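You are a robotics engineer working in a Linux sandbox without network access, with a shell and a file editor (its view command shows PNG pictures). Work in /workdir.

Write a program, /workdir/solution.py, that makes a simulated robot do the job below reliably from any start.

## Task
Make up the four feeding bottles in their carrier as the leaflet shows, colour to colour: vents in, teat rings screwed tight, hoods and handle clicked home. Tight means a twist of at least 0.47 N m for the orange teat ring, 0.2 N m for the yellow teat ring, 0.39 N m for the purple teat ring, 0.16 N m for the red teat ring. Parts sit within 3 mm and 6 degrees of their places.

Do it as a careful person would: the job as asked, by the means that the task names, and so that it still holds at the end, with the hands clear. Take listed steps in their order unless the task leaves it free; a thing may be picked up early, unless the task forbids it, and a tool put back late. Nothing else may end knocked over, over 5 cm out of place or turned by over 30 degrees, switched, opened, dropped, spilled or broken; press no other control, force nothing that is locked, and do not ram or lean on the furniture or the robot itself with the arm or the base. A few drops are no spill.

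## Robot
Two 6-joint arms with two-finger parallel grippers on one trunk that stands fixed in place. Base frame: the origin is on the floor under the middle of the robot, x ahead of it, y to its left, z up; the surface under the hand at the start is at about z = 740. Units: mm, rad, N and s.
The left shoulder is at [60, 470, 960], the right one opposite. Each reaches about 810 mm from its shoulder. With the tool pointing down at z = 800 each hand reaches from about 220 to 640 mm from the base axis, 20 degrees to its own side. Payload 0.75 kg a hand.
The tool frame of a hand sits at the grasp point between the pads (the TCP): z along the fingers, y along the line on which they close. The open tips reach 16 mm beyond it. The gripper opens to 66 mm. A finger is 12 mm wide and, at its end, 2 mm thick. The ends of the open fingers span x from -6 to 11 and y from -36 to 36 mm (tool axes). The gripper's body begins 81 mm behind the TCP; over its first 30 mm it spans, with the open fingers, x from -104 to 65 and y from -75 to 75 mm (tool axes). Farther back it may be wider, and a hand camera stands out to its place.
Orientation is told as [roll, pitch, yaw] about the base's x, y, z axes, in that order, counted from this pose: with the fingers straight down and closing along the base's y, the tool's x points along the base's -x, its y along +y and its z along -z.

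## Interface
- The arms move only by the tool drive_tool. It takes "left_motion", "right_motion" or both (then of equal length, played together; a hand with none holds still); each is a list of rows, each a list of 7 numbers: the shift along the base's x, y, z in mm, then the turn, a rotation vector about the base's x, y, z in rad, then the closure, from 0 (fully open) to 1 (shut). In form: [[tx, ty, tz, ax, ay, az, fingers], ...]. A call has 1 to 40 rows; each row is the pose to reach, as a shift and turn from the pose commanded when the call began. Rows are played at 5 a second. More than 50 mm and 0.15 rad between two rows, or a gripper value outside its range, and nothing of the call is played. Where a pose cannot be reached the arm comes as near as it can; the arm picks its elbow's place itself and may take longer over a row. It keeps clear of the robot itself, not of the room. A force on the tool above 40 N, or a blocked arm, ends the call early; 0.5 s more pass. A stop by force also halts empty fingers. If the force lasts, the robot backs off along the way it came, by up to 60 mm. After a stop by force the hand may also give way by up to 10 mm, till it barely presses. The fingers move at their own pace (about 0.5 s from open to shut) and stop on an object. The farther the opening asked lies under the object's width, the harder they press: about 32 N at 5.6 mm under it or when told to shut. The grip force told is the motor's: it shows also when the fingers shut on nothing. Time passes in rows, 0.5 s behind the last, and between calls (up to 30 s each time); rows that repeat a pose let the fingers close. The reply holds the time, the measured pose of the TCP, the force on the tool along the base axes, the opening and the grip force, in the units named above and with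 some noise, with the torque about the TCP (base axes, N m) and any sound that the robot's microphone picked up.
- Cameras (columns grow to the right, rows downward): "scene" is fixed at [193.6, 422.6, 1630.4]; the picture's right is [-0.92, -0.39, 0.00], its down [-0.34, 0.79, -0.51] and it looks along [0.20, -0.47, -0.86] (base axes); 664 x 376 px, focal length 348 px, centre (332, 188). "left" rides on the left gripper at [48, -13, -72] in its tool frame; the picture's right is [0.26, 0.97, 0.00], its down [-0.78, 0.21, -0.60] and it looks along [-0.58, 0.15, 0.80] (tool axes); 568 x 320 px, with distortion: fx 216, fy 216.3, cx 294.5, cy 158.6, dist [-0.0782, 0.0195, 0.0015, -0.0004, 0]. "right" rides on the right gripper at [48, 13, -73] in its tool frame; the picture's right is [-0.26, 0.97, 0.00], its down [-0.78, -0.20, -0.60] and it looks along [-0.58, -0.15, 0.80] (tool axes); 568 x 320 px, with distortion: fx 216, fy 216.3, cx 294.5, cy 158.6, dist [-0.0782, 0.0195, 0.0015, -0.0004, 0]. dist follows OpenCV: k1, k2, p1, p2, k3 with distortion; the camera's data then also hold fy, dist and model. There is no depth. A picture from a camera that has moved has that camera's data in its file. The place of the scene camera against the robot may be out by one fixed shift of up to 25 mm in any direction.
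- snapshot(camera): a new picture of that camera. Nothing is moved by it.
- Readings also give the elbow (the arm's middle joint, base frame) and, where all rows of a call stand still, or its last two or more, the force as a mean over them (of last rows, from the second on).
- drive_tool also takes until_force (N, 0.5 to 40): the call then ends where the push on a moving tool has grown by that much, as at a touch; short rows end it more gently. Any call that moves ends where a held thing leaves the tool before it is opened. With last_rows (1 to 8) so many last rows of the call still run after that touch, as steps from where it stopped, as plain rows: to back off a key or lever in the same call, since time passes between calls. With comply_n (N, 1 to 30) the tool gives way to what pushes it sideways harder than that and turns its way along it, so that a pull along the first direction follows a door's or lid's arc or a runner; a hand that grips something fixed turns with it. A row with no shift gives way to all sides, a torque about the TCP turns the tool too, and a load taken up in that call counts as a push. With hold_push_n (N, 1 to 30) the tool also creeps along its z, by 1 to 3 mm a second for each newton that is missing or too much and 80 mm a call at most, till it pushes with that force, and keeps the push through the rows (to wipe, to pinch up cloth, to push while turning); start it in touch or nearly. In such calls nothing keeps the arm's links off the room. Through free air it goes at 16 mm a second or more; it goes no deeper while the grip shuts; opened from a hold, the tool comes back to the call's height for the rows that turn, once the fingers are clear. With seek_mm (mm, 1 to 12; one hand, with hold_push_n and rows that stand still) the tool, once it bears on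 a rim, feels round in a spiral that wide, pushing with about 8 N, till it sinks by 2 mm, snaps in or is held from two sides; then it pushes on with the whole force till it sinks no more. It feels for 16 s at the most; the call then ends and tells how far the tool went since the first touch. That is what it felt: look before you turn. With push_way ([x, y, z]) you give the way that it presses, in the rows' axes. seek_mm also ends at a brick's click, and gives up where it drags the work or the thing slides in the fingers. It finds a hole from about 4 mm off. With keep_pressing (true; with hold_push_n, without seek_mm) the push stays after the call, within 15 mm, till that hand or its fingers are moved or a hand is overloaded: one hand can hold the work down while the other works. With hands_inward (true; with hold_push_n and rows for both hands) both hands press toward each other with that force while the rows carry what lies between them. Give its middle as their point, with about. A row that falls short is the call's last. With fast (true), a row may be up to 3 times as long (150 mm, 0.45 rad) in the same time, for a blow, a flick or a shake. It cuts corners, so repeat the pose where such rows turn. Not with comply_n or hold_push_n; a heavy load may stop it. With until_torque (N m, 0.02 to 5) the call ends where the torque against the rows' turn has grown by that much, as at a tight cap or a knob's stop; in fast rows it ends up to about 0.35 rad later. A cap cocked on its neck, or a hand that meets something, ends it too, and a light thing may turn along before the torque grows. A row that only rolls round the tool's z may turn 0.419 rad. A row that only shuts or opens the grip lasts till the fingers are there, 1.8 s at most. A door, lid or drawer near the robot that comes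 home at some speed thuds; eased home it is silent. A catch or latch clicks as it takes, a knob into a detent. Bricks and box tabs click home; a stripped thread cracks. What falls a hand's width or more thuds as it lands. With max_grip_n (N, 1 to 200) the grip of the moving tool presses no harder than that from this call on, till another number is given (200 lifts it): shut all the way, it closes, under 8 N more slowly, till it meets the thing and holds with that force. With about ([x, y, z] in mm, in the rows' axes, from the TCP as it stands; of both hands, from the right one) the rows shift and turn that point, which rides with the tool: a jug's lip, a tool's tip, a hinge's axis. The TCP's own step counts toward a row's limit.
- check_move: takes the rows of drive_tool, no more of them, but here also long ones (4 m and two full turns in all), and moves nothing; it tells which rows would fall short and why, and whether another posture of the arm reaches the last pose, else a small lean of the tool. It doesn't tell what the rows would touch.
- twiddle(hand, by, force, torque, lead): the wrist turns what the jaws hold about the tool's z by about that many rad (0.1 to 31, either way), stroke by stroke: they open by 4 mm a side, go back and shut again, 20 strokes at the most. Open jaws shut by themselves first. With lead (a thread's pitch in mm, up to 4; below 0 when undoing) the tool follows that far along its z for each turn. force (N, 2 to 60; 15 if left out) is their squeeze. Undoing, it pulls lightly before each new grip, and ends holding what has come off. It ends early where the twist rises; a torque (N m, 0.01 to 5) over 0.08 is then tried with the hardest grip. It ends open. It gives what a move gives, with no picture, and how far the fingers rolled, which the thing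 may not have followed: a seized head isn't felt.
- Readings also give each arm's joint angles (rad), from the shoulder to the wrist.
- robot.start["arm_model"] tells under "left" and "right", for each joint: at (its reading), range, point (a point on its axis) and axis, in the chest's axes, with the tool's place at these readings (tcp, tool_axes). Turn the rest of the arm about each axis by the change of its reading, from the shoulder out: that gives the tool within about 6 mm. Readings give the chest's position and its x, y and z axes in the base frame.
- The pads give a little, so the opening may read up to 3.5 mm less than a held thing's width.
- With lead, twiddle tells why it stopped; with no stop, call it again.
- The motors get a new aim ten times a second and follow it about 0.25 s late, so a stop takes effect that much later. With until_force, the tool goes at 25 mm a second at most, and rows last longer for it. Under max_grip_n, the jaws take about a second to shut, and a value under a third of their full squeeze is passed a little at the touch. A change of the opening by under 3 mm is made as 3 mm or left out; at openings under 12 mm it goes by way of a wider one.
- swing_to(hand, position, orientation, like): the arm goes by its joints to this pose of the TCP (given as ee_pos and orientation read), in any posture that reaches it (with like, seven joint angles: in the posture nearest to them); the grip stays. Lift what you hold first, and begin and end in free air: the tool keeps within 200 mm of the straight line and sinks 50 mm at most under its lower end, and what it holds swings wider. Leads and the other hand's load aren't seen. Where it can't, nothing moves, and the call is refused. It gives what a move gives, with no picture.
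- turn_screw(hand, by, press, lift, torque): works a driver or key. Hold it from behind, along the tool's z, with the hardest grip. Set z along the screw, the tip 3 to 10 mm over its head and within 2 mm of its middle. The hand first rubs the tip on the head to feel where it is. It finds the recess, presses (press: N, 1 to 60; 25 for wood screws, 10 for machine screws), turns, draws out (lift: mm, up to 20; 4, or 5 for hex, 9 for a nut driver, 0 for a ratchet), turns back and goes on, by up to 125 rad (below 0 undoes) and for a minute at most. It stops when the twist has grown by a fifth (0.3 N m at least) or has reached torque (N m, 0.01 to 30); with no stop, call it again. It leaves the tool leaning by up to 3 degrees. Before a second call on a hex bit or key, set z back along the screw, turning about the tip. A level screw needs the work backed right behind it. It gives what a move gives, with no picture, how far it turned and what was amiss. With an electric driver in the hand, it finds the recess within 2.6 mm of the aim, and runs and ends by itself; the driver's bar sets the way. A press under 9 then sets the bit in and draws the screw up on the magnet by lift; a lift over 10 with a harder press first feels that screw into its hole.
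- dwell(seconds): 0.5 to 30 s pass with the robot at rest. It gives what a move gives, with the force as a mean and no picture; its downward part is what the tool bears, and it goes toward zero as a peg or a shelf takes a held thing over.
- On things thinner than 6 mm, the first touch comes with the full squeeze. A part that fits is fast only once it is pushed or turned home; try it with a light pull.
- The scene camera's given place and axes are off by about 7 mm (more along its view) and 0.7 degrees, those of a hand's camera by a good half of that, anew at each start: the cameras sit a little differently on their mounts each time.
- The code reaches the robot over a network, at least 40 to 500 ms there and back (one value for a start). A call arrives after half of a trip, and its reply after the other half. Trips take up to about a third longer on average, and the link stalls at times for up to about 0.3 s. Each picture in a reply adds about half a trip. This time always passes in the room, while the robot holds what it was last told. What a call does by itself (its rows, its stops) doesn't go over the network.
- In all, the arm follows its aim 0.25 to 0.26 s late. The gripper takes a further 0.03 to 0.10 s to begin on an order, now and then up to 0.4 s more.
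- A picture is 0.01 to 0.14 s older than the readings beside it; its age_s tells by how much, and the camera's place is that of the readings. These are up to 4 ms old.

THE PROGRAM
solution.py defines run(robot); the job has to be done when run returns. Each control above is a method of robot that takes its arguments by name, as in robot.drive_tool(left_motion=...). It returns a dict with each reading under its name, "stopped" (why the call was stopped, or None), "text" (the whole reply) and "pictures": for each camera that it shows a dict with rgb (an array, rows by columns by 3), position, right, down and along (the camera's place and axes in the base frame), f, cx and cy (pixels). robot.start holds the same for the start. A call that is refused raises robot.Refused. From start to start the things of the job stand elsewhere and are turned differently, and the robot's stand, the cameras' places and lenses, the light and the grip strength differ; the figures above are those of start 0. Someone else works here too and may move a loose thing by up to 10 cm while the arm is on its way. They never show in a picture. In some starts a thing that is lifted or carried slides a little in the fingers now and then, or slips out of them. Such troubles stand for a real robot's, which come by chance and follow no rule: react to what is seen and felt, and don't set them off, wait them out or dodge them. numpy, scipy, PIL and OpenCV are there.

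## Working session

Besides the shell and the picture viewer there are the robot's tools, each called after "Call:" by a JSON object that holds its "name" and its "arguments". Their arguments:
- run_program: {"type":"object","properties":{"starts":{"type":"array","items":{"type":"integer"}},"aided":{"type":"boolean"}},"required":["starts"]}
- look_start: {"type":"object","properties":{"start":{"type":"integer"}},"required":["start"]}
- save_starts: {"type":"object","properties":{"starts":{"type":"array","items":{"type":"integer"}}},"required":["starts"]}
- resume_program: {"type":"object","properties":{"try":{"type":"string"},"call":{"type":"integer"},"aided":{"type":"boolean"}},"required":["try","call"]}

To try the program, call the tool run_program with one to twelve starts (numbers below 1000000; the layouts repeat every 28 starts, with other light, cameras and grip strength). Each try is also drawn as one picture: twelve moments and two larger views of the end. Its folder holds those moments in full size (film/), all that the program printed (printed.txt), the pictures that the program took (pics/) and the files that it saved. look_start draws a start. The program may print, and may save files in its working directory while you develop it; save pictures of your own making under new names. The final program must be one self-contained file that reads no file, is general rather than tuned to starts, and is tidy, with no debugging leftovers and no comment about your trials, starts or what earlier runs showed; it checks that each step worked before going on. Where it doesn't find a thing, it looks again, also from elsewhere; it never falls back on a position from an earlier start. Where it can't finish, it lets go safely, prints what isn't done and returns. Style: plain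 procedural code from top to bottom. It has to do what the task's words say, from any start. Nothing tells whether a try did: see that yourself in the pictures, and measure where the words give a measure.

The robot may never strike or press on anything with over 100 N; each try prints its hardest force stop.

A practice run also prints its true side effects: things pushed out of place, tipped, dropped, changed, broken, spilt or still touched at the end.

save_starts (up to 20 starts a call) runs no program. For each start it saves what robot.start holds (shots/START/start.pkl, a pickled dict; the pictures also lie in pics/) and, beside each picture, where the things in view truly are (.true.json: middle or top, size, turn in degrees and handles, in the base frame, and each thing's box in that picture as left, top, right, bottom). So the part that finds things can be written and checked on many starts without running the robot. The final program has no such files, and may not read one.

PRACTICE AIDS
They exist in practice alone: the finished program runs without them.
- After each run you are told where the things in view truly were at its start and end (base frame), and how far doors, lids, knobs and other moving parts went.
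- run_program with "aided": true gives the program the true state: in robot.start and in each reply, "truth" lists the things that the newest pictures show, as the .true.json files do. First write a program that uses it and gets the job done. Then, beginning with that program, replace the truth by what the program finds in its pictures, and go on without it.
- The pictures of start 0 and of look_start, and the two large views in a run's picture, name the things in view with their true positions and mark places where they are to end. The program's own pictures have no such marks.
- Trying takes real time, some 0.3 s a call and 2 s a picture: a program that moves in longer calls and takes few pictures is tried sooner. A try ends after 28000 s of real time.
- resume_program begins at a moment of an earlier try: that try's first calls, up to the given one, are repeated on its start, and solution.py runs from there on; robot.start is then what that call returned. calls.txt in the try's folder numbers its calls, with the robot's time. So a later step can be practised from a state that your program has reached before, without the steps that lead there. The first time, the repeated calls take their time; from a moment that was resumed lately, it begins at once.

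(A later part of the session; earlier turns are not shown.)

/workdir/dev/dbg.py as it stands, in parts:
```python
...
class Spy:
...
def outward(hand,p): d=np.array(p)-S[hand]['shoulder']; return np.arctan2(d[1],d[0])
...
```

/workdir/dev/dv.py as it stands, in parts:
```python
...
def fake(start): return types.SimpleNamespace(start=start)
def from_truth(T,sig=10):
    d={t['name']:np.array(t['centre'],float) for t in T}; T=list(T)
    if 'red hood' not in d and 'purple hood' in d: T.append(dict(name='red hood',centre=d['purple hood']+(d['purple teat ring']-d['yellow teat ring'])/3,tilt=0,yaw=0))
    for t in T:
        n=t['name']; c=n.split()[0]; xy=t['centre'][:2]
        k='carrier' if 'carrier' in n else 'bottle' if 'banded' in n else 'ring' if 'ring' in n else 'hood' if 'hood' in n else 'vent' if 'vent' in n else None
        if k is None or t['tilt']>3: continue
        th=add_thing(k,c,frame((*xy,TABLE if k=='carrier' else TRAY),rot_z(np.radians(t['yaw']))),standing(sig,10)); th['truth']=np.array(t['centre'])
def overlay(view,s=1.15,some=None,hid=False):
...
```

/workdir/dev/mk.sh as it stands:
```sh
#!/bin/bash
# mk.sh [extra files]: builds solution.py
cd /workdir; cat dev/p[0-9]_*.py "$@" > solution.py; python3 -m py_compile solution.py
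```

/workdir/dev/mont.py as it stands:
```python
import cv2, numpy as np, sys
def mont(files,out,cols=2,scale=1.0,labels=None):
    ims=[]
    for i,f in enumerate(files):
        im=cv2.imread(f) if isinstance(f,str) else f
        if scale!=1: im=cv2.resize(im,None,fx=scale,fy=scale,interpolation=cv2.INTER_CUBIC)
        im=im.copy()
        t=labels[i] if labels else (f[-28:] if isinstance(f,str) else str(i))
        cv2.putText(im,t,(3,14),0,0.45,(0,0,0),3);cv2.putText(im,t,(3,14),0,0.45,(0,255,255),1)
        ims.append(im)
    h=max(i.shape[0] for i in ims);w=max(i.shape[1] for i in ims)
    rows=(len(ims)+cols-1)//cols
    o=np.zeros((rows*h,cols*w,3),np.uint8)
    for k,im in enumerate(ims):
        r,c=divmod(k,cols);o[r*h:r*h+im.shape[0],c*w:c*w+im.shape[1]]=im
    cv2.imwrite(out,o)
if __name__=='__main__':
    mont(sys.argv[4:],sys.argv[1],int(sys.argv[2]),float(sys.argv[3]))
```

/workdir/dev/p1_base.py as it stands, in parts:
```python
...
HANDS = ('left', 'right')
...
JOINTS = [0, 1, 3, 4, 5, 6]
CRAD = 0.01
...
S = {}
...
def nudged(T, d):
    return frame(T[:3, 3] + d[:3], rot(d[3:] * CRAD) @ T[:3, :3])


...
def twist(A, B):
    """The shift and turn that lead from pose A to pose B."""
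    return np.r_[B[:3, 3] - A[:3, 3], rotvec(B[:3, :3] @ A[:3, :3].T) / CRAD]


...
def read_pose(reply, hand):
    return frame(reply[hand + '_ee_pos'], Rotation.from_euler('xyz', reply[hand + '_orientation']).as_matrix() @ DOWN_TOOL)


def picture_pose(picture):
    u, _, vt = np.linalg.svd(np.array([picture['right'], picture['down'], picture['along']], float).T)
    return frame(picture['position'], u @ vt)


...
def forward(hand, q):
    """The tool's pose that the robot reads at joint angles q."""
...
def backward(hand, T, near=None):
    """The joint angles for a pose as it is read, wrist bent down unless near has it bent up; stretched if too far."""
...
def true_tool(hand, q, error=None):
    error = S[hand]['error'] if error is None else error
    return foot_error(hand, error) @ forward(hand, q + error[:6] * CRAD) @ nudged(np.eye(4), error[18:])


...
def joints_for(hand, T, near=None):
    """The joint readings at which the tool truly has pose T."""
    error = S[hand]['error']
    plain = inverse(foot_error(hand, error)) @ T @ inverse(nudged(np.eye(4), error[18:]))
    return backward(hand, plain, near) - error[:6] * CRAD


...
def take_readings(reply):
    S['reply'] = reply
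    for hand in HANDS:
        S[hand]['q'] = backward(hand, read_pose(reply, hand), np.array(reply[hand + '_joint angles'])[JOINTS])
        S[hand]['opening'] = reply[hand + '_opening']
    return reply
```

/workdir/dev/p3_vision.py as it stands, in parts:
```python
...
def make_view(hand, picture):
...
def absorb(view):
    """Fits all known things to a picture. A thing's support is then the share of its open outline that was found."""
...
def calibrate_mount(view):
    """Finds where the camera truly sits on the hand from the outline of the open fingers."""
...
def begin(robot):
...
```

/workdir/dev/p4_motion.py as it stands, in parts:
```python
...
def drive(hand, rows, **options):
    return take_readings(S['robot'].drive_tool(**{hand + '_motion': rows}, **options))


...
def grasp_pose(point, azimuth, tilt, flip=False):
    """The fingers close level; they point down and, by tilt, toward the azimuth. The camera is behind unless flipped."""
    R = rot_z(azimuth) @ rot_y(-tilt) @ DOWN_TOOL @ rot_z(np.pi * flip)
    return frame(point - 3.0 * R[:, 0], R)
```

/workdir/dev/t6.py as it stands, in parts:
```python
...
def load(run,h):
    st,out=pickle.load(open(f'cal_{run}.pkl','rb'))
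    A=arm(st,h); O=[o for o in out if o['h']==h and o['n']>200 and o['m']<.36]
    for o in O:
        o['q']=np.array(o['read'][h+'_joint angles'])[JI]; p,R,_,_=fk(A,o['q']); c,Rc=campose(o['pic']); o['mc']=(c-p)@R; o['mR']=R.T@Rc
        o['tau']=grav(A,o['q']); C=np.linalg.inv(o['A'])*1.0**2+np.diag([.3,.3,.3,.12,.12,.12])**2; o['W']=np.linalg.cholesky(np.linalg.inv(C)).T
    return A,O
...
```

View /workdir/v/a.png

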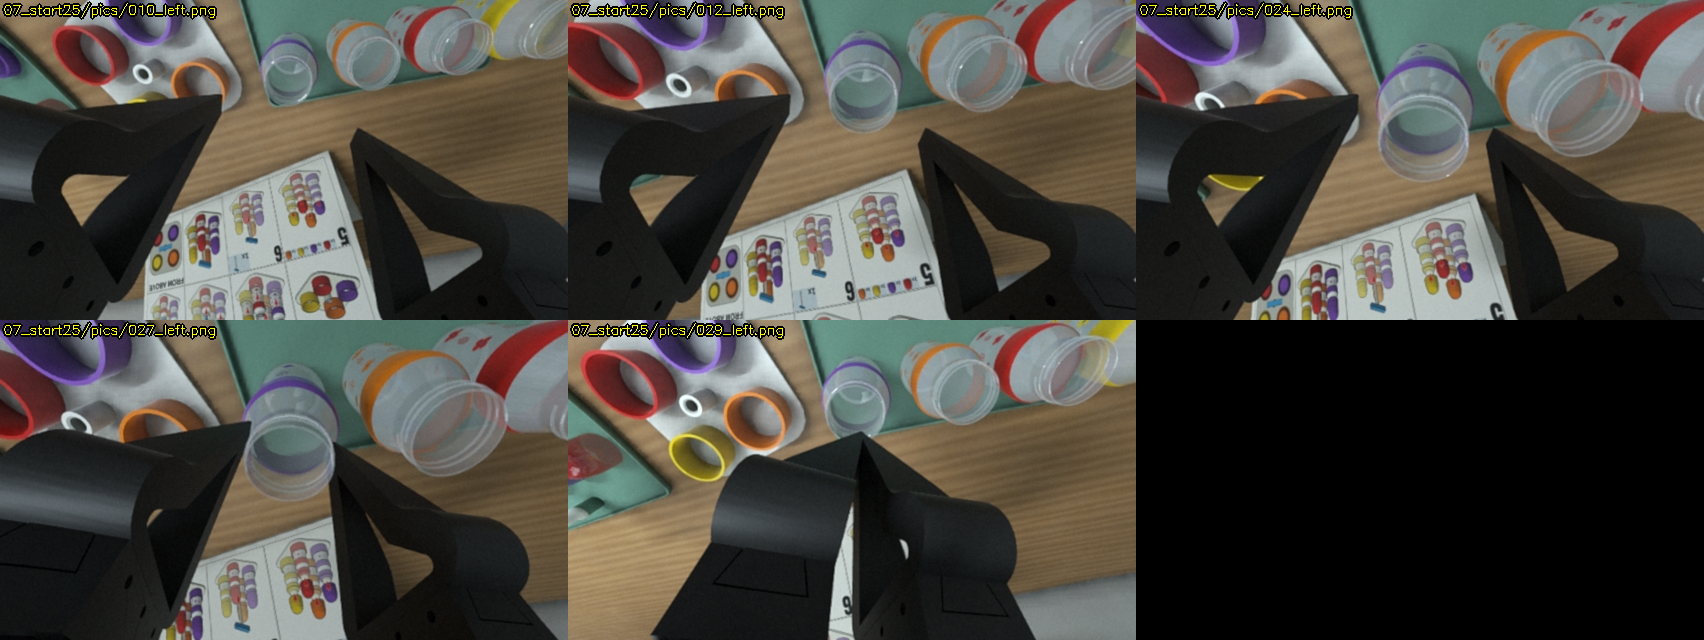

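```bash
cd /workdir/dev; cat > t13.py <<'EOF'
from dv import *
D=pickle.load(open(f'/workdir/runs/{sys.argv[1]}/log.pkl','rb')); st=D['start']; begin(fake(st))
np.set_printoptions(precision=1)
cmd={h:read_pose(st,h) for h in HANDS}; last=st
for n,name,k,r in D['log']:
    if name!='drive_tool': continue
    h='left' if 'left_motion' in k else 'right'; row=np.array(k[h+'_motion'][-1])
    cmd[h]=nudged(cmd[h],np.r_[row[:3],row[3:6]/CRAD]); m=read_pose(r,h)
    if r['stopped']: cmd[h]=m
    q=backward(h,m,np.array(r[h+'_joint angles'])[JOINTS]); qc=backward(h,cmd[h],q)
    print(n,h[0],len(k[h+'_motion']),'%.1f'%(r['time_s']-last['time_s']),row[:3],'lag',twist(cmd[h],m)[:3],'dq(mrad)',((q-qc)*1000).round().astype(int),'F',r.get(h+'_mean force',r[h+'_ft_force']),'S' if r['stopped'] else '')
    last=r
EOF
python3 t13.py 007_start25 | head -50
```

```text
1 l 7 2.2 [ 64.5 145.6  12.3] lag [ 0.6 -1.5 -1.5] dq(mrad) [ -4  12 -12  13  11  -2] F [5.8, -3.1, 0.7] 
3 r 6 2.7 [116.  -35.5 -64.9] lag [-3.1 -2.2 -0.6] dq(mrad) [-5 -5  9 15  8 -2] F [-3.4, -3.3, -0.6] 
5 r 6 2.6 [  1.7 -98.4 -80.3] lag [-2.5 -0.  -3.1] dq(mrad) [  1   4   5   6   1 -11] F [5.6, 2.9, 0.3] 
7 l 6 2.7 [  72.9 -101.3  -59.2] lag [-0.9  4.2  0.2] dq(mrad) [-13  -6   9  19   6  -4] F [-5.9, 5.3, -0.6] 
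9 l 4 2.2 [  2.8  -4.8 -60.5] lag [1.3 1.7 5.1] dq(mrad) [-12  -5  -8  21  13 -11] F [1.7, -0.9, 2.8] 
11 l 2 1.8 [ -1.4   2.7 -11.6] lag [0.2 1.4 3.6] dq(mrad) [ -9 -10   6  17   0 -14] F [0.4, -0.4, 1.6] 
12 l 2 1.1 [0.7 0.8 1.3] lag [-2.1  1.9  0.4] dq(mrad) [ -5  -8  14  13  -1 -13] F [-4.3, 4.5, 0.2] 
13 l 2 1.2 [ 2.3 -0.6  3.2] lag [-5.4  0.5 -1.8] dq(mrad) [ -1  -6  17  18   2 -14] F [-6.3, 4.3, -0.4] 
14 l 2 1.2 [3.4 1.4 2.1] lag [-6.4 -0.3 -2.9] dq(mrad) [  0  -3  15  21   5 -14] F [-5.7, 4.4, -0.5] 
15 l 4 1.6 [  0.8   0.9 -23.8] lag [-3.  -2.9  3.5] dq(mrad) [ -1  -5  -4  24  10 -16] F [-0.8, -0.7, 1.7] 
16 l 2 1.1 [-3.4  2.7 -6.4] lag [-2.4 -2.   2.8] dq(mrad) [ -1  -7   3  19   3 -13] F [-1.1, 1.3, 1.0] 
17 l 2 1.2 [-0.6 -0.9  0.7] lag [-2.8 -0.2  1.4] dq(mrad) [ -2  -8   9  16   1 -12] F [-2.9, 1.8, 0.2] 
18 l 2 1.2 [ 0.4 -1.8  1.4] lag [-3.5  1.2 -0. ] dq(mrad) [-3 -8 15 16 -1 -9] F [-4.9, 3.9, 1.3] 
19 l 2 1.1 [ 0.7 -1.3  1.5] lag [-3.3  1.9 -0.6] dq(mrad) [-4 -4 10 15  6 -6] F [-7.1, 6.1, -0.5] 
21 l 2 2.2 [0. 0. 0.] lag [-3.4  1.5 -0.3] dq(mrad) [-5 -4  8 19  8 -8] F [-5.76, 4.69, 0.69] 
23 l 4 2.6 [ 0.7 -0.5 69.9] lag [0. 0. 0.] dq(mrad) [0 0 0 0 0 0] F [2.9, -1.7, 0.6] S
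25 l 8 3.1 [ -93.6 -124.   -11.1] lag [ 0.6 -0.6  6.1] dq(mrad) [  0  -5 -11  -2  10  -5] F [1.0, -2.0, 1.6] 
27 l 2 1.8 [ -1.6   2.1 -11.9] lag [-0.   0.3  2.1] dq(mrad) [ 2 -3  0 -5  4 -2] F [2.9, -2.9, 1.3] 
28 l 2 1.2 [ 0.4 -0.4  3.6] lag [-0.5  0.3 -2.4] dq(mrad) [ 2  2  5 -6 -4  2] F [4.3, -5.6, 1.2] 
29 l 2 1.1 [0.5 0.  4.5] lag [-2.2  2.1 -6.8] dq(mrad) [ 3  5 14 -6 -3  5] F [-1.1, 1.9, -1.7] 
30 l 2 1.2 [ 1.7 -1.8  4.4] lag [-3.1  2.8 -8.5] dq(mrad) [ 5 10 11 -9  5  8] F [-1.9, 4.2, -2.4] 
34 l 3 3.1 [ 0.8 -0.9 -8.3] lag [-2.  -0.4 -4.2] dq(mrad) [ 5  9 -2 -6  4  4] F [5.1, -8.0, 0.6] 
35 l 4 1.6 [ -1.4   3.8 -14.3] lag [-2.4 -1.4 -0.8] dq(mrad) [ 6  1  1 -3  0 -1] F [1.9, -3.4, 1.1] 
36 l 4 1.5 [  0.3   1.2 -13.4] lag [-1.7 -1.7  6. ] dq(mrad) [  6 -13   4  -5  -1  -5] F [2.1, -2.4, 2.2] 
37 l 5 1.8 [ -0.7   0.4 -16.8] lag [-2.3 -1.   6. ] dq(mrad) [  6 -17  11  -3  -3  -4] F [0.4, 0.7, 2.1] 
38 l 3 1.3 [ 0.5 -0.5 -9.9] lag [-2.1 -1.2  6.6] dq(mrad) [  5 -17  10  -2  -2  -4] F [0.6, -0.7, 2.5] 
40 l 5 2.2 [ 0.1  0.  -0. ] lag [-2.1 -1.4  5. ] dq(mrad) [  5 -13   7   0  -2   5] F [-1.2, -0.1, 1.2] 
41 l 6 2.0 [0.  0.1 1.5] lag [-3.1 -0.3 -0.4] dq(mrad) [  4  -8  17   1 -11   4] F [2.5, -3.9, -0.4] 
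42 l 6 1.9 [ 1.1 -1.1  5.4] lag [-5.3  2.1 -4.3] dq(mrad) [ 3 -1 18  9  0  1] F [-1.5, 1.1, 0.2] 
44 l 2 2.0 [0. 0. 0.] lag [-4.6  2.4 -4.1] dq(mrad) [ 2  0 14  6  4  2] F [-2.03, 2.43, -0.72] 
45 l 3 1.4 [ 0.2 -0.8 59.9] lag [ -4.5   1.9 -13.1] dq(mrad) [ 2 19  8  6  4 -2] F [0.8, -1.6, -2.4] 
48 l 6 3.0 [ -8.9 134.8  25.9] lag [-1.8 -1.7 -2. ] dq(mrad) [  5   7  -5   2   5 -10] F [4.5, -6.2, -0.3] 
50 l 4 2.1 [ -2.3   3.9 -71. ] lag [-0.5 -1.8  8.7] dq(mrad) [  6 -21   2  -5   3   0] F [0.2, -1.1, 1.2] 
51 l 2 1.2 [ -1.6   0.6 -10.6] lag [-1.9 -1.2  7.9] dq(mrad) [  5 -23   9  -1   0   3] F [-0.2, -0.8, 1.8] 
52 l 2 1.2 [ 1.4 -0.7  0.9] lag [-3.4  0.3  5.7] dq(mrad) [  5 -21  14   1   1   7] F [-2.6, 3.0, 1.3] 
53 l 2 1.1 [ 1.5 -1.5  2.2] lag [-4.2  2.3  4.6] dq(mrad) [  4 -18  13  -2  10   6] F [-4.1, 3.8, -0.2] 
55 l 4 2.2 [  1.   -2.3 -24. ] lag [ 0.2 -0.5  9.4] dq(mrad) [  2 -23   3  -3   7   2] F [0.5, -0.9, 1.9] 
56 l 2 1.2 [-4.8  3.1 -4.6] lag [ 1.3 -0.6  9.1] dq(mrad) [  0 -23   4  -3   1  -1] F [0.9, -0.9, 0.9] 
57 l 2 1.1 [-1.   0.1  0.3] lag [0.6 0.9 7.7] dq(mrad) [ -1 -22   8  -4   1  -1] F [-0.8, 0.0, 0.6] 
58 l 2 1.2 [ 0.7 -1.5  1.4] lag [-0.6  2.7  6.1] dq(mrad) [ -2 -21  12  -3   3  -3] F [-1.8, 2.1, 0.8] 
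59 l 2 1.2 [ 1.2 -1.9  1.5] lag [-1.7  4.3  4.6] dq(mrad) [ -3 -19  15  -3   6  -3] F [-2.1, 2.1, -0.6] 
61 l 2 2.4 [0. 0. 0.] lag [-1.8  3.8  4.6] dq(mrad) [ -2 -19  16  -3   4  -2] F [-2.32, 2.75, 0.49] 
63 l 6 2.6 [ 0.3 -0.2 49.9] lag [-3.6  5.6 -5.4] dq(mrad) [-2  4 15 -2  5 -6] F [-0.5, -0.2, -2.2] 
65 l 4 2.2 [ 0.4 -0.6 79.8] lag [-1.7  3.4 -6.5] dq(mrad) [-2 13  3 -2 14 -5] F [0.3, 0.5, -2.2] 
66 l 6 1.9 [   8.3 -137.2    2.2] lag [ 0.5  2.7 -0.2] dq(mrad) [-1 -4  9 -7  2 -4] F [-5.9, 10.0, -3.2] 
67 l 2 1.2 [-2.2  0.7 -6.3] lag [ 0.8  2.6 -0.3] dq(mrad) [-1 -4  9 -9  1 -1] F [-5.9, 9.7, -1.8] 
70 l 6 3.5 [ -0.2   0.9 -69.9] lag [2.  0.4 6.4] dq(mrad) [ -1 -10  -4  -7   4   6] F [0.7, -1.4, 2.0] 
72 l 7 2.8 [ -1.3   2.4 -16.6] lag [ 1.5 -0.   6.2] dq(mrad) [ -1 -11  -1  -4   2   9] F [1.1, -2.1, 1.8] 
73 l 3 1.3 [ 0.1  1.  -4.7] lag [1.  0.3 6. ] dq(mrad) [ -1 -12   3  -2   1   3] F [0.3, -1.4, 1.9] 
74 l 3 1.4 [ 0.5 -0.3 -4.8] lag [0.4 0.2 6.3] dq(mrad) [ -1 -11   0   0   6  -4] F [0.1, -1.2, 1.9] 
```

```bash
cd /workdir/dev; cat > t14.py <<'EOF'
from dv import *
D=pickle.load(open(f'/workdir/runs/{sys.argv[1]}/log.pkl','rb')); st=D['start']; begin(fake(st))
for h in HANDS: calibrate_mount(make_view(h,st['pictures'][h]))
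from_truth(st['truth'],.5); out=[]
for k,e in enumerate(D['pics']):
    if e['tag']=='b' or e['cam']!='left': continue
    t0=time.time(); take_readings(e['read']); v=make_view(e['cam'],e['pic']); C0=true_tool(v['hand'],v['q']); absorb(v)
    print(k,v['q'],twist(C0,true_tool(v['hand'],v['q'])).round(1),np.array([t['support'] for t in S['things'] if t['points']]).round(1),e['read']['stopped'] or '')
    if k in(57,58,59,60): out.append(overlay(v,hid=True))
print(S['left']['error'])
mont(out,'/workdir/v/a.png',2)
EOF
python3 t14.py 006_start26 | tail -22
cat > t15.py <<'EOF'
from dv import *
D=pickle.load(open(f'/workdir/runs/{sys.argv[1]}/log.pkl','rb')); st=D['start']; begin(fake(st))
cmd={h:read_pose(st,h) for h in HANDS}; A=[];B=[];seg=[];s=0
for n,name,k,r in D['log']:
    if name!='drive_tool': continue
    h='left' if 'left_motion' in k else 'right'; row=np.array(k[h+'_motion'][-1])
    cmd[h]=nudged(cmd[h],np.r_[row[:3],row[3:6]/CRAD]); m=read_pose(r,h)
    if r['stopped']: cmd[h]=m; s+=1; continue
    if h!='left' or s!=1: continue
    q=backward(h,m,np.array(r[h+'_joint angles'])[JOINTS]); qc=backward(h,cmd[h],q)
    J=np.array([twist(forward(h,q),forward(h,q+d))*1e4 for d in np.eye(6)*1e-4]).T*np.array([1e-3]*3+[CRAD]*3)[:,None]
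    A.append(q-qc); B.append(J.T@np.r_[r.get(h+'_mean force',r[h+'_ft_force']),r[h+'_torque']])
A=np.array(A);B=np.array(B)
for j in range(6):
    c=np.polyfit(A[:,j],B[:,j],1); print(j,c,np.std(B[:,j]-np.polyval(c,A[:,j])),B[:,j].min(),B[:,j].max())
EOF
python3 t15.py 007_start25
```

```text
43 [0.56 0.43 1.18 0.3  1.46 0.72] [-0.  -0.2 -0.4  0.1 -0.1  0.1] [1.  0.8 0.9 0.7 0.9] 
48 [0.89 0.91 0.31 0.08 1.83 1.95] [ 0.9 -0.9  2.  -0.2 -0.1 -0. ] [1.  0.8 0.7 0.9 0.7 0.4] 
49 [0.89 0.92 0.31 0.08 1.83 1.95] [-0.8  0.5 -0.5  0.1  0.   0. ] [1.  0.8 0.7 0.9 0.7 0.4] 
50 [ 0.83  0.2   1.49 -0.04  1.1   2.68] [-0.1  0.1 -0.2  0.   0.1 -0.1] [0.9 0.8 0.6 0.9 0.8 0.7] 
51 [ 1.    0.71  0.64 -0.05  1.64  2.25] [-0.1 -0.   0.1 -0.   0.  -0. ] [1.  0.8 0.6 0.8 0.8 0.4] 
52 [ 0.78  0.16  1.54 -0.23  1.28 -0.17] [-0.1 -0.1 -0.2 -0.1  0.3 -0.1] [1.  0.9 0.9 0.8 0.8 0.8 0.8 0.7 0.8 0.9 0.8 0.7] 
53 [0.6  0.5  1.04 0.26 1.52 1.76] [-0.   0.4  0.6 -0.1  0.2 -0.1] [0.8 0.9 0.7 0.9 0.8 0.7] 
54 [0.92 0.78 0.61 0.01 1.62 2.64] [-0.2  0.  -0.7  0.   0.1  0. ] [1.] 
55 [ 0.51 -0.14  1.96  0.26  0.86  1.14] [-0.2  0.1  0.   0.1  0.   0.1] [0.8 0.9 0.8 0.9 0.9 0.9] 
56 [0.78 0.12 1.58 0.03 1.06 2.23] [ 0.  -0.1 -0.  -0.  -0.1  0. ] [1.  0.9 0.8 0.9 0.9 0.8] 
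57 [0.63 0.97 0.28 0.45 1.95 0.66] [ 6.4 -1.4  7.5 -3.  -1.8  0.1] [0.9 0.4 0.8 0.1 0.7 0.8 0.7 0.8 0.8 0.8 0.7 0.6] 
58 [ 0.96  0.41  1.24 -0.41  1.44  1.96] [-0.9 -1.1 -5.9 -0.9  1.6  0.6] [0.9 0.9 0.6 0.4] 
59 [0.71 0.52 1.02 0.1  1.57 0.26] [ 0.   0.6 -2.1  0.7  0.  -0. ] [1.  0.9 0.9 0.9 0.9 0.9 0.8 0.8 0.8 0.8 0.9 0.8 0.8 0.7] 
60 [0.56 0.96 0.34 0.53 1.9  1.13] [-0.2  2.3  0.1  0.5  0.2 -0.1] [0.7 0.6 0.2] 
61 [ 0.67  0.11  1.57 -0.14  1.23 -1.07] [-1.4  0.4  0.2  0.1  0.6 -0.3] [0.8 0.8 0.9 0.7] 
62 [0.47 0.42 1.21 0.4  1.49 0.67] [-0.2  0.  -1.2  0.5  0.  -0. ] [1.  0.8 0.9 0.9] 
63 [ 1.18  0.7   0.79 -0.35  1.69 -0.15] [-1.  -0.5 -0.3 -0.   0.7  0.3] [1.  0.8 0.6 0.8 0.7 0.8] 
64 [ 0.33  0.09  1.76  0.39  1.07 -0.18] [ 0.2  0.9 -0.5 -0.  -0.1 -0.6] [0.9 0.9 0.9 0.9 0.9 0.7 0.8 0.8 0.7] 
65 [0.55 0.18 1.63 0.35 1.09 0.63] [ 0.1 -0.3 -0.5  0.3  0.1  0.2] [0.9 0.9 0.9] 
66 [ 0.99  0.4   1.23 -0.04  1.32  0.93] [-0.2 -0.7 -0.3 -0.   0.   0.1] [1.  0.9 0.8 0.9 0.9 0.4 0.6 0.6 0.8 0.8 0.7 0.7] 
67 [0.36 0.33 1.27 0.35 1.46 0.91] [ 0.1  1.2  0.2  0.3 -0.3  0. ] [0.8 0.8 0.9] 
[-1.07 -1.77  1.    1.63 -2.43 -1.8  -4.61 -2.46  0.5   0.56  0.51  0.05  7.36 -1.35 -4.75 -0.56 -0.73  0.18 -0.32  0.35  0.17 -0.19 -0.15  0.08]
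0 [11.88  0.01] 0.2715157623842815 -0.5300959346492472 0.62492204107707
1 [37.76  0.09] 0.8432621946512816 -1.4531001146111455 1.8194201959584784
2 [96.97 -0.74] 1.0157975700612296 -2.3972061370439772 2.881425022149663
3 [15.79  0.06] 0.0924548412027735 -0.14338261710414016 0.3193696381041027
4 [-0.51 -0.01] 0.8239946752937358 -1.8185991505980532 2.237602920938738
5 [ 8.66 -0.  ] 0.031138350124663778 -0.0926087051469015 0.09065732562430444
```

View /workdir/v/a.png

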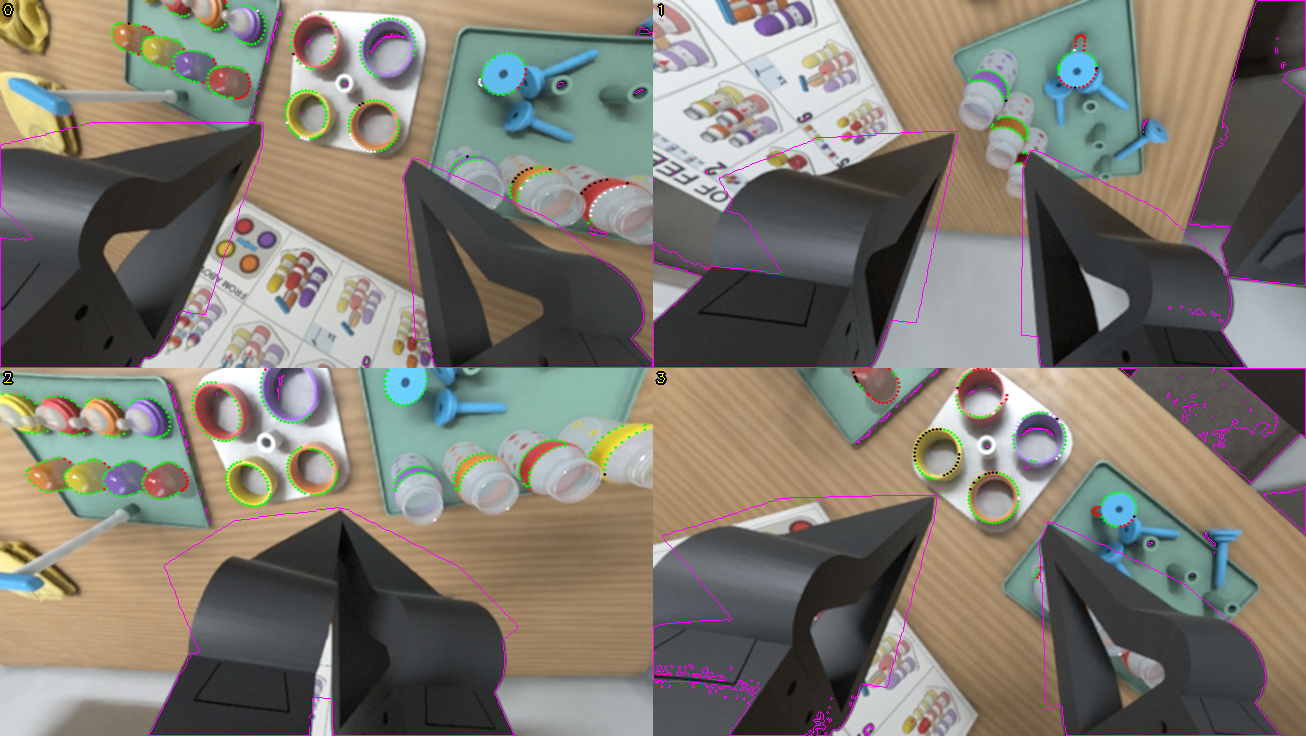

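```bash
cd /workdir/dev; cat > t15.py <<'EOF'
from dv import *
D=pickle.load(open(f'/workdir/runs/006_start26/log.pkl','rb')); st=D['start']; begin(fake(st))
for k in (48,49,56,57,58,60):
    e=D['pics'][k]; take_readings(e['read']); v=make_view('left',e['pic']); print(k,v['q'],np.array(e['read']['left_joint angles'])[JOINTS],e['pic'].get('age_s'),e['read']['left_ft_force'],e['read']['left_ee_pos'],e['read']['left_orientation'],twist(read_pose(e['read'],'left')@S['left']['mount'],picture_pose(e['pic'])))
D=pickle.load(open(f'/workdir/runs/{sys.argv[1]}/log.pkl','rb')); st=D['start']; begin(fake(st))
cmd={h:read_pose(st,h) for h in HANDS}; A=[];B=[];seg=[];s=0
for n,name,k,r in D['log']:
    if name!='drive_tool': continue
    h='left' if 'left_motion' in k else 'right'; row=np.array(k[h+'_motion'][-1])
    cmd[h]=nudged(cmd[h],np.r_[row[:3],row[3:6]/CRAD]); m=read_pose(r,h)
    if r['stopped']: cmd[h]=m; s+=1; continue
    if h!='left' or s!=1: continue
    q=backward(h,m,np.array(r[h+'_joint angles'])[JOINTS]); qc=backward(h,cmd[h],q)
    J=np.array([twist(forward(h,q),forward(h,q+d))*1e4 for d in np.eye(6)*1e-4]).T*np.array([1e-3]*3+[CRAD]*3)[:,None]
    F=np.array(r.get(h+'_mean force',r[h+'_ft_force'])); T=np.array(r[h+'_torque'])
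    A.append(q-qc); B.append(np.r_[J[:3].T@F,J[3:].T@T])
A=np.array(A);B=np.array(B)
for j in range(12):
    X=np.c_[A*100,np.ones(len(A))]; c=np.linalg.lstsq(X,B[:,j],rcond=None)[0]; print(j,c,np.std(B[:,j]-X@c).round(2),B[:,j].std().round(2))
EOF
python3 t15.py 007_start25
```

```text
48 [0.89 0.91 0.31 0.08 1.83 1.95] [0.89 0.92 0.3  0.08 1.83 1.95] 0.055 [0.7, -1.9, 0.6] [409.1, 13.8, 1000.7] [-0.059, 0.107, 1.031] [-0.18  0.56 -0.94  0.26  0.29  0.03]
49 [0.89 0.92 0.31 0.08 1.83 1.95] [0.89 0.92 0.31 0.08 1.83 1.95] 0.027 [1.6, -1.6, 1.6] [408.7, 14.5, 998.7] [-0.052, 0.103, 1.031] [ 0.04  0.39  0.08 -0.15  0.12  0.06]
56 [0.78 0.12 1.58 0.03 1.06 2.23] [0.78 0.13 1.58 0.02 1.06 2.24] 0.056 [-3.1, 4.7, -2.2] [388.8, 138.4, 1023.1] [-0.286, 0.248, 1.428] [-0.01  0.53  0.16 -0.1   0.17  0.01]
57 [0.63 0.97 0.28 0.45 1.95 0.66] [0.63 0.98 0.28 0.45 1.95 0.66] 0.056 [1.5, -1.5, -0.2] [454.4, 80.5, 989.5] [-0.328, 0.285, -0.176] [-0.34  0.41  1.54 -0.55 -0.68 -0.08]
58 [ 0.96  0.41  1.24 -0.41  1.44  1.96] [ 0.96  0.41  1.24 -0.41  1.44  1.96] 0.028 [2.2, -3.9, 1.5] [400.3, 116.2, 1002.2] [-0.197, -0.358, 0.991] [-0.12  0.56  0.26 -0.09  0.09  0.11]
60 [0.56 0.96 0.34 0.53 1.9  1.13] [0.56 0.96 0.34 0.53 1.9  1.13] 0.04 [3.4, -1.8, 1.2] [476.1, 95.3, 991.6] [-0.227, 0.459, 0.36] [-0.31  0.18 -0.06  0.02  0.13 -0.16]
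0 [-0.   -0.05 -0.2   0.49 -0.16  0.06  0.28] 0.2 0.29
1 [-0.28  0.43  1.15 -0.54  1.    0.   -0.98] 0.48 1.0
2 [-0.48  0.11  1.71 -1.01  1.37  0.14 -1.7 ] 0.71 1.33
3 [-0.03 -0.01 -0.05  0.17  0.01  0.05  0.08] 0.07 0.11
4 [-0.36 -0.08  0.9  -0.66  0.76  0.09 -0.97] 0.58 0.85
5 [0. 0. 0. 0. 0. 0. 0.] 0.0 0.0
6 [-0.   -0.   -0.01 -0.05  0.   -0.09 -0.01] 0.02 0.05
7 [ 0.01 -0.01 -0.06  0.05 -0.04  0.    0.06] 0.05 0.07
8 [ 0.01 -0.01 -0.06  0.05 -0.04  0.    0.06] 0.05 0.07
9 [ 0.04  0.01 -0.   -0.02  0.01  0.01  0.  ] 0.04 0.04
10 [ 0.01 -0.02 -0.05  0.05 -0.04  0.    0.05] 0.05 0.07
11 [-0.    0.    0.01  0.05  0.    0.09  0.  ] 0.02 0.05
```

```bash
cd /workdir; cat > dev/x4.py <<'EOF'
def run(robot):
    robot=Spy(robot); begin(robot); rng=np.random.default_rng(0); out=[]
    for h,sg in(('left',1),('right',-1)):
      cmd=read_pose(robot.start,h); qc=S[h]['q']
      def go(qs):
        nonlocal cmd,qc
        rows=[[*map(float,twist(cmd,forward(h,q))*[1,1,1,CRAD,CRAD,CRAD]),0.] for q in qs]; q0=S[h]['q']; t0=S['reply']['time_s']
        r=drive(h,rows); cmd=forward(h,qs[-1]); out.append(dict(h=h,qs=qs,qc0=qc,q0=q0,q=S[h]['q'],qr=np.array(r[h+'_joint angles'])[JOINTS],dt=r['time_s']-t0,F=r.get(h+'_mean force',r[h+'_ft_force']),T=r[h+'_torque'],stop=r['stopped'])); qc=qs[-1]
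      for P,tilt in (([330,sg*300,1000],0),([420,sg*100,1000],0.4),([400,sg*250,960],0)):
        q0=joints_for(h,grasp_pose(np.array(P,float),outward(h,P),tilt),qc)
        go([qc+(q0-qc)*k/14 for k in range(1,15)])
        for k in range(4):
            s=rng.choice([-1,1],6) if k%2==0 else -s
            q=q0+s*.04; go([qc+(q-qc)*j/4 for j in(1,2,3,4)])
            if k<2:
                for n in(1,5,15): go([q]*n)
        for k in range(14):
            q=S[h]['q']+rng.uniform(-1,1,6)*[.02,.04,.04,.02,.02,.02]*(1 if k%2 else .6); q=q+(q0-q)*.1
            go([qc+(q-qc)/2]+[q]*[1,2,3][k%3])
      q0=joints_for(h,grasp_pose(np.array([330,sg*330,1020.]),0,0),qc); go([qc+(q0-qc)*k/14 for k in range(1,15)])
    pickle.dump(out,open('id.pkl','wb'))
EOF
dev/mk.sh dev/dbg.py dev/x4.py
```

```text
(no output)
```

Call:
{"name": "run_program", "arguments": {"starts": [25,3]}}

```text
start 25: the program ran to its end; ended at 258 s after 152 calls; force stops 0; side effects: none; picture: runs/008_start25/film.png
truly, at the start (base frame, mm): bottle carrier middle [428.0, -18.0, 758.0], turned -82.0 degrees; orange banded bottle middle [481.0, 211.0, 800.0], turned -97.0 degrees; vent tube middle [413.0, 363.0, 755.0], turned 44.0 degrees; yellow banded bottle middle [498.0, 342.0, 800.0], turned -97.0 degrees; vent tube middle [404.0, 318.0, 755.0], turned -90.0 degrees; purple banded bottle middle [473.0, 146.0, 800.0], turned -97.0 degrees; vent tube middle [337.0, 211.0, 755.0], turned 165.0 degrees; red banded bottle middle [489.0, 277.0, 800.0], turned -97.0 degrees; vent tube middle [368.0, 159.0, 781.0], turned 83.0 degrees; orange teat ring middle [345.0, -269.0, 772.0], turned 90.0 degrees; orange hood middle [428.0, -401.0, 768.0], turned 90.0 degrees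; yellow teat ring middle [344.0, -401.0, 772.0], turned 90.0 degrees; yellow hood middle [428.0, -335.0, 768.0], turned 90.0 degrees; purple teat ring middle [345.0, -203.0, 772.0], turned 90.0 degrees; purple hood middle [429.0, -269.0, 768.0], turned 90.0 degrees; red teat ring middle [344.0, -335.0, 772.0], turned 90.0 degrees
truly, at the end (base frame, mm): bottle carrier middle [428.0, -18.0, 758.0], turned -82.0 degrees; orange banded bottle middle [481.0, 211.0, 800.0], turned -97.0 degrees; vent tube middle [413.0, 363.0, 755.0], turned 44.0 degrees; yellow banded bottle middle [498.0, 342.0, 800.0], turned -97.0 degrees; vent tube middle [404.0, 318.0, 755.0], turned -90.0 degrees; purple banded bottle middle [473.0, 146.0, 800.0], turned -97.0 degrees; vent tube middle [337.0, 211.0, 755.0], turned 165.0 degrees; red banded bottle middle [489.0, 277.0, 800.0], turned -97.0 degrees; vent tube middle [368.0, 159.0, 781.0], turned 83.0 degrees; orange teat ring middle [345.0, -269.0, 772.0], turned 90.0 degrees; orange hood middle [428.0, -401.0, 768.0], turned 90.0 degrees; yellow teat ring middle [344.0, -401.0, 772.0], turned 90.0 degrees; yellow hood middle [428.0, -335.0, 768.0], turned 90.0 degrees; purple teat ring middle [345.0, -203.0, 772.0], turned 90.0 degrees; purple hood middle [429.0, -269.0, 768.0], turned 90.0 degrees; red teat ring middle [344.0, -335.0, 772.0], turned 90.0 degrees

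start 3: the program ran to its end; ended at 230 s after 152 calls; force stops 0; side effects: none; picture: runs/008_start3/film.png
truly, at the start (base frame, mm): bottle carrier middle [412.0, 12.0, 758.0], turned 173.0 degrees; orange banded bottle middle [482.0, 253.0, 800.0], turned -91.0 degrees; vent tube middle [386.0, 426.0, 757.0], turned -169.0 degrees; yellow banded bottle middle [484.0, 385.0, 800.0], turned -91.0 degrees; vent tube middle [378.0, 322.0, 781.0], turned 89.0 degrees; purple banded bottle middle [480.0, 187.0, 800.0], turned -91.0 degrees; vent tube middle [379.0, 283.0, 755.0], turned -81.0 degrees; red banded bottle middle [483.0, 319.0, 800.0], turned -91.0 degrees; vent tube middle [375.0, 190.0, 781.0], turned 89.0 degrees; orange teat ring middle [397.0, -240.0, 772.0], turned 83.0 degrees; orange hood middle [465.0, -381.0, 768.0], turned 83.0 degrees; yellow teat ring middle [381.0, -371.0, 772.0], turned 83.0 degrees; yellow hood middle [473.0, -316.0, 768.0], turned 83.0 degrees; purple teat ring middle [405.0, -174.0, 772.0], turned 83.0 degrees; purple hood middle [481.0, -250.0, 768.0], turned 83.0 degrees; red teat ring middle [389.0, -305.0, 772.0], turned 83.0 degrees
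truly, at the end (base frame, mm): bottle carrier middle [412.0, 12.0, 758.0], turned 173.0 degrees; orange banded bottle middle [482.0, 253.0, 800.0], turned -91.0 degrees; vent tube middle [386.0, 426.0, 757.0], turned -169.0 degrees; yellow banded bottle middle [484.0, 385.0, 800.0], turned -91.0 degrees; vent tube middle [378.0, 322.0, 781.0], turned 89.0 degrees; purple banded bottle middle [480.0, 187.0, 800.0], turned -91.0 degrees; vent tube middle [379.0, 283.0, 755.0], turned -81.0 degrees; red banded bottle middle [483.0, 319.0, 800.0], turned -91.0 degrees; vent tube middle [375.0, 190.0, 781.0], turned 89.0 degrees; orange teat ring middle [397.0, -240.0, 772.0], turned 83.0 degrees; orange hood middle [465.0, -381.0, 768.0], turned 83.0 degrees; yellow teat ring middle [381.0, -371.0, 772.0], turned 83.0 degrees; yellow hood middle [473.0, -316.0, 768.0], turned 83.0 degrees; purple teat ring middle [405.0, -174.0, 772.0], turned 83.0 degrees; purple hood middle [481.0, -250.0, 768.0], turned 83.0 degrees; red teat ring middle [389.0, -305.0, 772.0], turned 83.0 degrees
```

```bash
cd /workdir/dev; cat > t16.py <<'EOF'
from dv import *
for run in sys.argv[1:]:
  D=pickle.load(open(f'/workdir/runs/{run}/id.pkl','rb'))
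  for e in D[:22]:
    print(e['h'][0],len(e['qs']),'%.1f'%e['dt'],'step',((e['qs'][-1]-e['q0'])*1000).round().astype(int),'lag',((e['qs'][-1]-e['q'])*1000).round().astype(int),e['F'],e['T'],e['stop'] or '')
EOF
python3 t16.py 008_start25
```

```text
l 14 3.5 step [-361 -480  601    0 -144 -918] lag [  7  -9  20 -19 -18   6] [4.3, -2.3, 0.8] [0.04, 0.01, 0.06] 
l 4 1.5 step [ 47  31  60 -59 -58 -34] lag [ 15   8  19 -22 -20   6] [0.9, -0.3, 1.8] [-0.02, 0.05, 0.07] 
l 1 1.0 step [ 15   8  19 -22 -20   6] lag [ 14   9  18 -20 -19   5] [1.25, -0.31, 2.7] [0.04, 0.11, 0.06] 
l 5 1.8 step [ 14   9  18 -20 -19   5] lag [ 14   7  18 -20 -19   8] [0.8, -0.13, 2.26] [0.01, 0.04, 0.09] 
l 15 3.8 step [ 14   7  18 -20 -19   8] lag [ 13   7  16 -20 -19   7] [0.83, -0.34, 1.83] [-0.01, 0.05, 0.1] 
l 4 1.5 step [-67 -73 -64  60  61  87] lag [  5 -11   1 -16 -12  17] [0.2, -0.5, -3.9] [-0.01, -0.04, -0.07] 
l 1 1.0 step [  5 -11   1 -16 -12  17] lag [  4 -11   2 -15 -12  14] [-0.77, -0.14, -2.86] [-0.03, -0.11, -0.07] 
l 5 1.7 step [  4 -11   2 -15 -12  14] lag [  4 -11   4 -15 -14  14] [-0.37, 0.03, -2.63] [0.01, -0.06, -0.05] 
l 15 3.9 step [  4 -11   4 -15 -14  14] lag [  5 -10   5 -16 -13  15] [-0.01, -0.31, -2.53] [0.01, -0.06, -0.05] 
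l 4 1.6 step [  5 -10   5 -16 -13  15] lag [  7 -10   6 -18 -14  16] [0.17, -0.41, -1.83] [-0.01, -0.06, -0.06] 
l 4 1.6 step [ 87  70  86 -98 -94 -64] lag [ 16   9  20 -24 -20  12] [1.0, 0.1, 2.6] [-0.01, 0.06, 0.11] 
l 2 1.1 step [ 0  7  0 11  9 -6] lag [  4   5   4 -18 -19  10] [-4.0, 1.6, -2.1] [0.0, -0.07, 0.06] 
l 3 1.4 step [ 11 -37  15 -13  12   8] lag [ 10 -10  16 -12 -20   9] [2.1, -1.3, -0.8] [-0.02, -0.09, -0.06] 
l 4 1.5 step [ -6  -4 -22  -9   0  10] lag [  6  -3   6 -19 -21  13] [-2.53, 0.56, -2.71] [0.04, -0.07, 0.03] 
l 2 1.2 step [ 3 -9 37 15  1 12] lag [  3  -8  20 -14 -17  11] [4.0, -3.0, 0.7] [0.05, -0.04, 0.04] 
l 3 1.3 step [  3  -5 -16   0  -7   3] lag [  5  -4   1 -17 -14   6] [-2.4, 0.1, -3.2] [0.0, -0.11, 0.09] 
l 4 1.6 step [ -1  28  33 -12  -6   1] lag [  6   6  24 -16 -22  10] [0.5, -0.89, 1.69] [0.04, -0.05, 0.07] 
l 2 1.2 step [  2 -10  -4   1 -16  11] lag [  4  -9   4 -15 -21  12] [-0.5, 0.1, -2.8] [0.01, -0.04, 0.06] 
l 3 1.3 step [-15  21  22 -18   3  -8] lag [  3   9  19 -19 -16   3] [1.1, -1.3, 1.6] [-0.04, -0.06, 0.04] 
l 4 1.6 step [ -1 -19  -1  -2 -18   0] lag [  6 -13   8 -17 -22   6] [-0.77, -0.07, -3.02] [-0.04, -0.04, 0.06] 
l 2 1.1 step [ -1 -25 -28  -7 -20  16] lag [  3 -15   9 -12 -23  13] [-1.7, 0.6, -2.8] [0.02, -0.07, -0.1] 
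l 3 1.4 step [ -3  17   0 -19 -10  19] lag [  2   4   5 -17 -16  12] [-3.8, 1.9, -2.8] [-0.06, -0.07, -0.07] 
```

```bash
cd /workdir/dev; cat > t16.py <<'EOF'
from dv import *
begin(fake(pickle.load(open('/workdir/shots/25/start.pkl','rb'))))
def jac(h,q): return np.array([twist(forward(h,q),forward(h,q+d))*1e4 for d in np.eye(6)*1e-4]).T*np.array([1e-3]*3+[CRAD]*3)[:,None]
for run in sys.argv[1:]:
  D=pickle.load(open(f'/workdir/runs/{run}/id.pkl','rb'))
  for h in HANDS:
   E=[e for e in D if e['h']==h]
   for p in range(3):
    G=E[25*p+1:25*p+25]; L=np.array([e['qs'][-1]-e['q'] for e in G])*1000; J=jac(h,G[0]['q'])
    W=np.array([np.r_[e['F'],e['T']] for e in G]); tau=W@J
    X=np.c_[L,np.ones(len(L))]; c=np.linalg.lstsq(X,tau,rcond=None)[0]
    print(run,h,p,'half range',np.ptp(L,axis=0)/2,'mid',(L.max(0)+L.min(0))/2)
    print('    k',np.array([np.polyfit(L[:,j],tau[:,j],1)[0]*1000 for j in range(6)]).round(0),'zero',np.array([-np.polyfit(L[:,j],tau[:,j],1)[1]/np.polyfit(L[:,j],tau[:,j],1)[0] for j in range(6)]).round(0),'res',np.array([np.std(tau[:,j]-np.polyval(np.polyfit(L[:,j],tau[:,j],1),L[:,j])) for j in range(6)]),'full',np.std(tau-X@c,0))
    if run.endswith('25') and h=='left' and p==0: print((c[:6].T*1000).round(0))
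EOF
python3 t16.py 008_start25 008_start3; cat /workdir/runs/008_start3/calls.txt | head -3; ls -l --time-style=full-iso /workdir/runs/008_start*/ | cut -c30-
```

```text
008_start25 left 0 half range [ 7.45 12.18 11.59  6.08  5.59  7.03] mid [  8.76  -2.77  12.27 -17.7  -17.75  10.43]
    k [ -35.  -61. -129.   -1.   -3.  -12.] zero [  9.   1.  13.  59. -24.  11.] res [0.08 0.41 0.44 0.09 0.4  0.05] full [0.07 0.12 0.25 0.04 0.12 0.04]
[[ -29.    4.   -7.    8.   -1.    1.]
 [ -24.  -35.  -60.  -27.  -23.   -5.]
 [ -33.   28. -159.   -6. -116.   16.]
 [ -16.    3.   -7.  -11.   -6.   -7.]
 [  -6.   41.  -66.    7.  -65.   17.]
 [  -2.   -1.    1.  -17.   -5.   -8.]]
008_start25 left 1 half range [ 7.15 14.41 10.83  7.93  6.96  9.65] mid [  8.04 -10.68   6.28 -25.43 -13.1   15.45]
    k [ -34.  -49. -157.   -2.   -8.   -8.] zero [  7.  -7.   7. -31.  -8.  17.] res [0.2  0.63 0.5  0.09 0.65 0.03] full [0.15 0.15 0.28 0.06 0.14 0.02]
008_start25 left 2 half range [ 8.15 13.06 12.4   6.77  5.96 10.2 ] mid [  8.13  -3.07   5.18 -17.69 -13.85   9.76]
    k [ -22.  -37. -130.   -2.   33.   -8.] zero [  9.   2.   6.  -1. -14.  12.] res [0.11 0.6  0.65 0.1  0.63 0.04] full [0.08 0.14 0.28 0.05 0.14 0.02]
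008_start25 right 0 half range [ 8.95 12.2  10.94  7.65  7.    9.79] mid [ 12.39   1.27   2.82 -18.44 -14.31  11.03]
    k [ -25.  -18. -162.  -10.  -81.   -6.] zero [ 13.   7.   5. -14. -16.  12.] res [0.2  0.34 0.54 0.14 0.56 0.04] full [0.17 0.12 0.21 0.09 0.15 0.03]
008_start25 right 1 half range [ 6.29 15.26  9.23 11.38  6.54 12.36] mid [  7.63  -7.81  -1.1  -26.29  -8.38  21.9 ]
    k [ -13.  -25. -193.   -2.   46.   -4.] zero [  5.  -4.  -2. -30. -10.  23.] res [0.23 0.51 0.51 0.07 0.85 0.03] full [0.15 0.17 0.39 0.04 0.23 0.03]
008_start25 right 2 half range [ 8.28 16.95  8.08  7.2   6.24  9.21] mid [  9.29  -3.95  -0.22 -21.15 -13.04  12.61]
    k [-13. -41. -96.  -7.  28.  -7.] zero [ 10.  -1.  -1. -18.  -8.  11.] res [0.14 0.32 0.61 0.08 0.45 0.04] full [0.12 0.14 0.3  0.07 0.15 0.03]
008_start3 left 0 half range [ 9.21 11.87  7.96  5.74  4.15  9.42] mid [ 10.91   2.18   4.49 -17.87 -15.95  11.52]
    k [ -21.  -47. -137.   -7.  -58.   -7.] zero [ 16.   6.   5. -10. -18.  14.] res [0.12 0.28 0.45 0.08 0.39 0.05] full [0.09 0.11 0.29 0.05 0.15 0.02]
008_start3 left 1 half range [ 7.18 15.21  9.68  7.94 11.88 11.67] mid [  9.    -4.27  -2.55 -25.72  -9.81  19.8 ]
    k [ -36.  -55. -138.    4.   13.   -5.] zero [  8.  -2.  -3. -21.  -7.  19.] res [0.22 0.52 0.51 0.08 0.54 0.03] full [0.17 0.17 0.28 0.05 0.16 0.02]
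008_start3 left 2 half range [ 8.75 13.11  8.83  6.34  5.89 11.21] mid [ 10.17   2.53  -2.4  -18.66 -13.02  12.55]
    k [ -25.  -40. -129.    7.  -14.   -9.] zero [ 12.   4.  -2. -25. -17.  15.] res [0.16 0.44 0.6  0.11 0.55 0.04] full [0.13 0.15 0.29 0.07 0.16 0.03]
008_start3 right 0 half range [ 8.33 10.39 12.51  5.72  4.46 10.91] mid [ 11.99   2.98   0.87 -16.7  -11.44  11.34]
    k [ -17.  -10. -146.   -0.   49.   -6.] zero [ 13.  13.   3.  70. -11.  14.] res [0.11 0.38 0.45 0.1  0.66 0.04] full [0.1  0.12 0.28 0.08 0.14 0.03]
008_start3 right 1 half range [ 6.13 15.16 12.48  7.19  5.58 12.66] mid [  7.51  -5.16  -7.56 -23.44  -2.92  20.33]
    k [  -3.  -33. -172.    7.   56.   -3.] zero [  4.  -3.  -5. -20.  -4.  22.] res [0.28 0.62 0.69 0.07 0.87 0.04] full [0.19 0.21 0.31 0.06 0.17 0.03]
008_start3 right 2 half range [ 7.51 12.93 11.15  6.68  5.86  8.11] mid [  9.3    0.43  -5.14 -19.59  -8.12  11.88]
    k [ -12.  -61. -111.  -10.   17.  -13.] zero [ 13.   3.  -4. -15.  -1.  12.] res [0.21 0.4  0.52 0.1  0.41 0.05] full [0.17 0.13 0.31 0.09 0.18 0.03]
1 3.4 s drive_tool
2 4.8 s drive_tool
3 5.6 s drive_tool


326 1970-01-01 00:00:00.000000000 +0000 calls.txt
096 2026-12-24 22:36:49.263960547 +0000 film
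420 1970-01-01 00:00:00.000000000 +0000 film.png
021 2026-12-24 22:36:31.287961354 +0000 id.pkl
096 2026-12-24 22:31:28.772410891 +0000 pics
  0 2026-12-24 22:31:28.743304271 +0000 printed.txt
313 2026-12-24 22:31:28.403318786 +0000 solution.py



319 1970-01-01 00:00:00.000000000 +0000 calls.txt
096 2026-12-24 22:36:23.559961702 +0000 film
424 1970-01-01 00:00:00.000000000 +0000 film.png
021 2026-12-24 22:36:03.003962625 +0000 id.pkl
096 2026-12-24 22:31:32.919571528 +0000 pics
  0 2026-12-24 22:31:32.898721467 +0000 printed.txt
313 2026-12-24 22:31:32.526353287 +0000 solution.py
```

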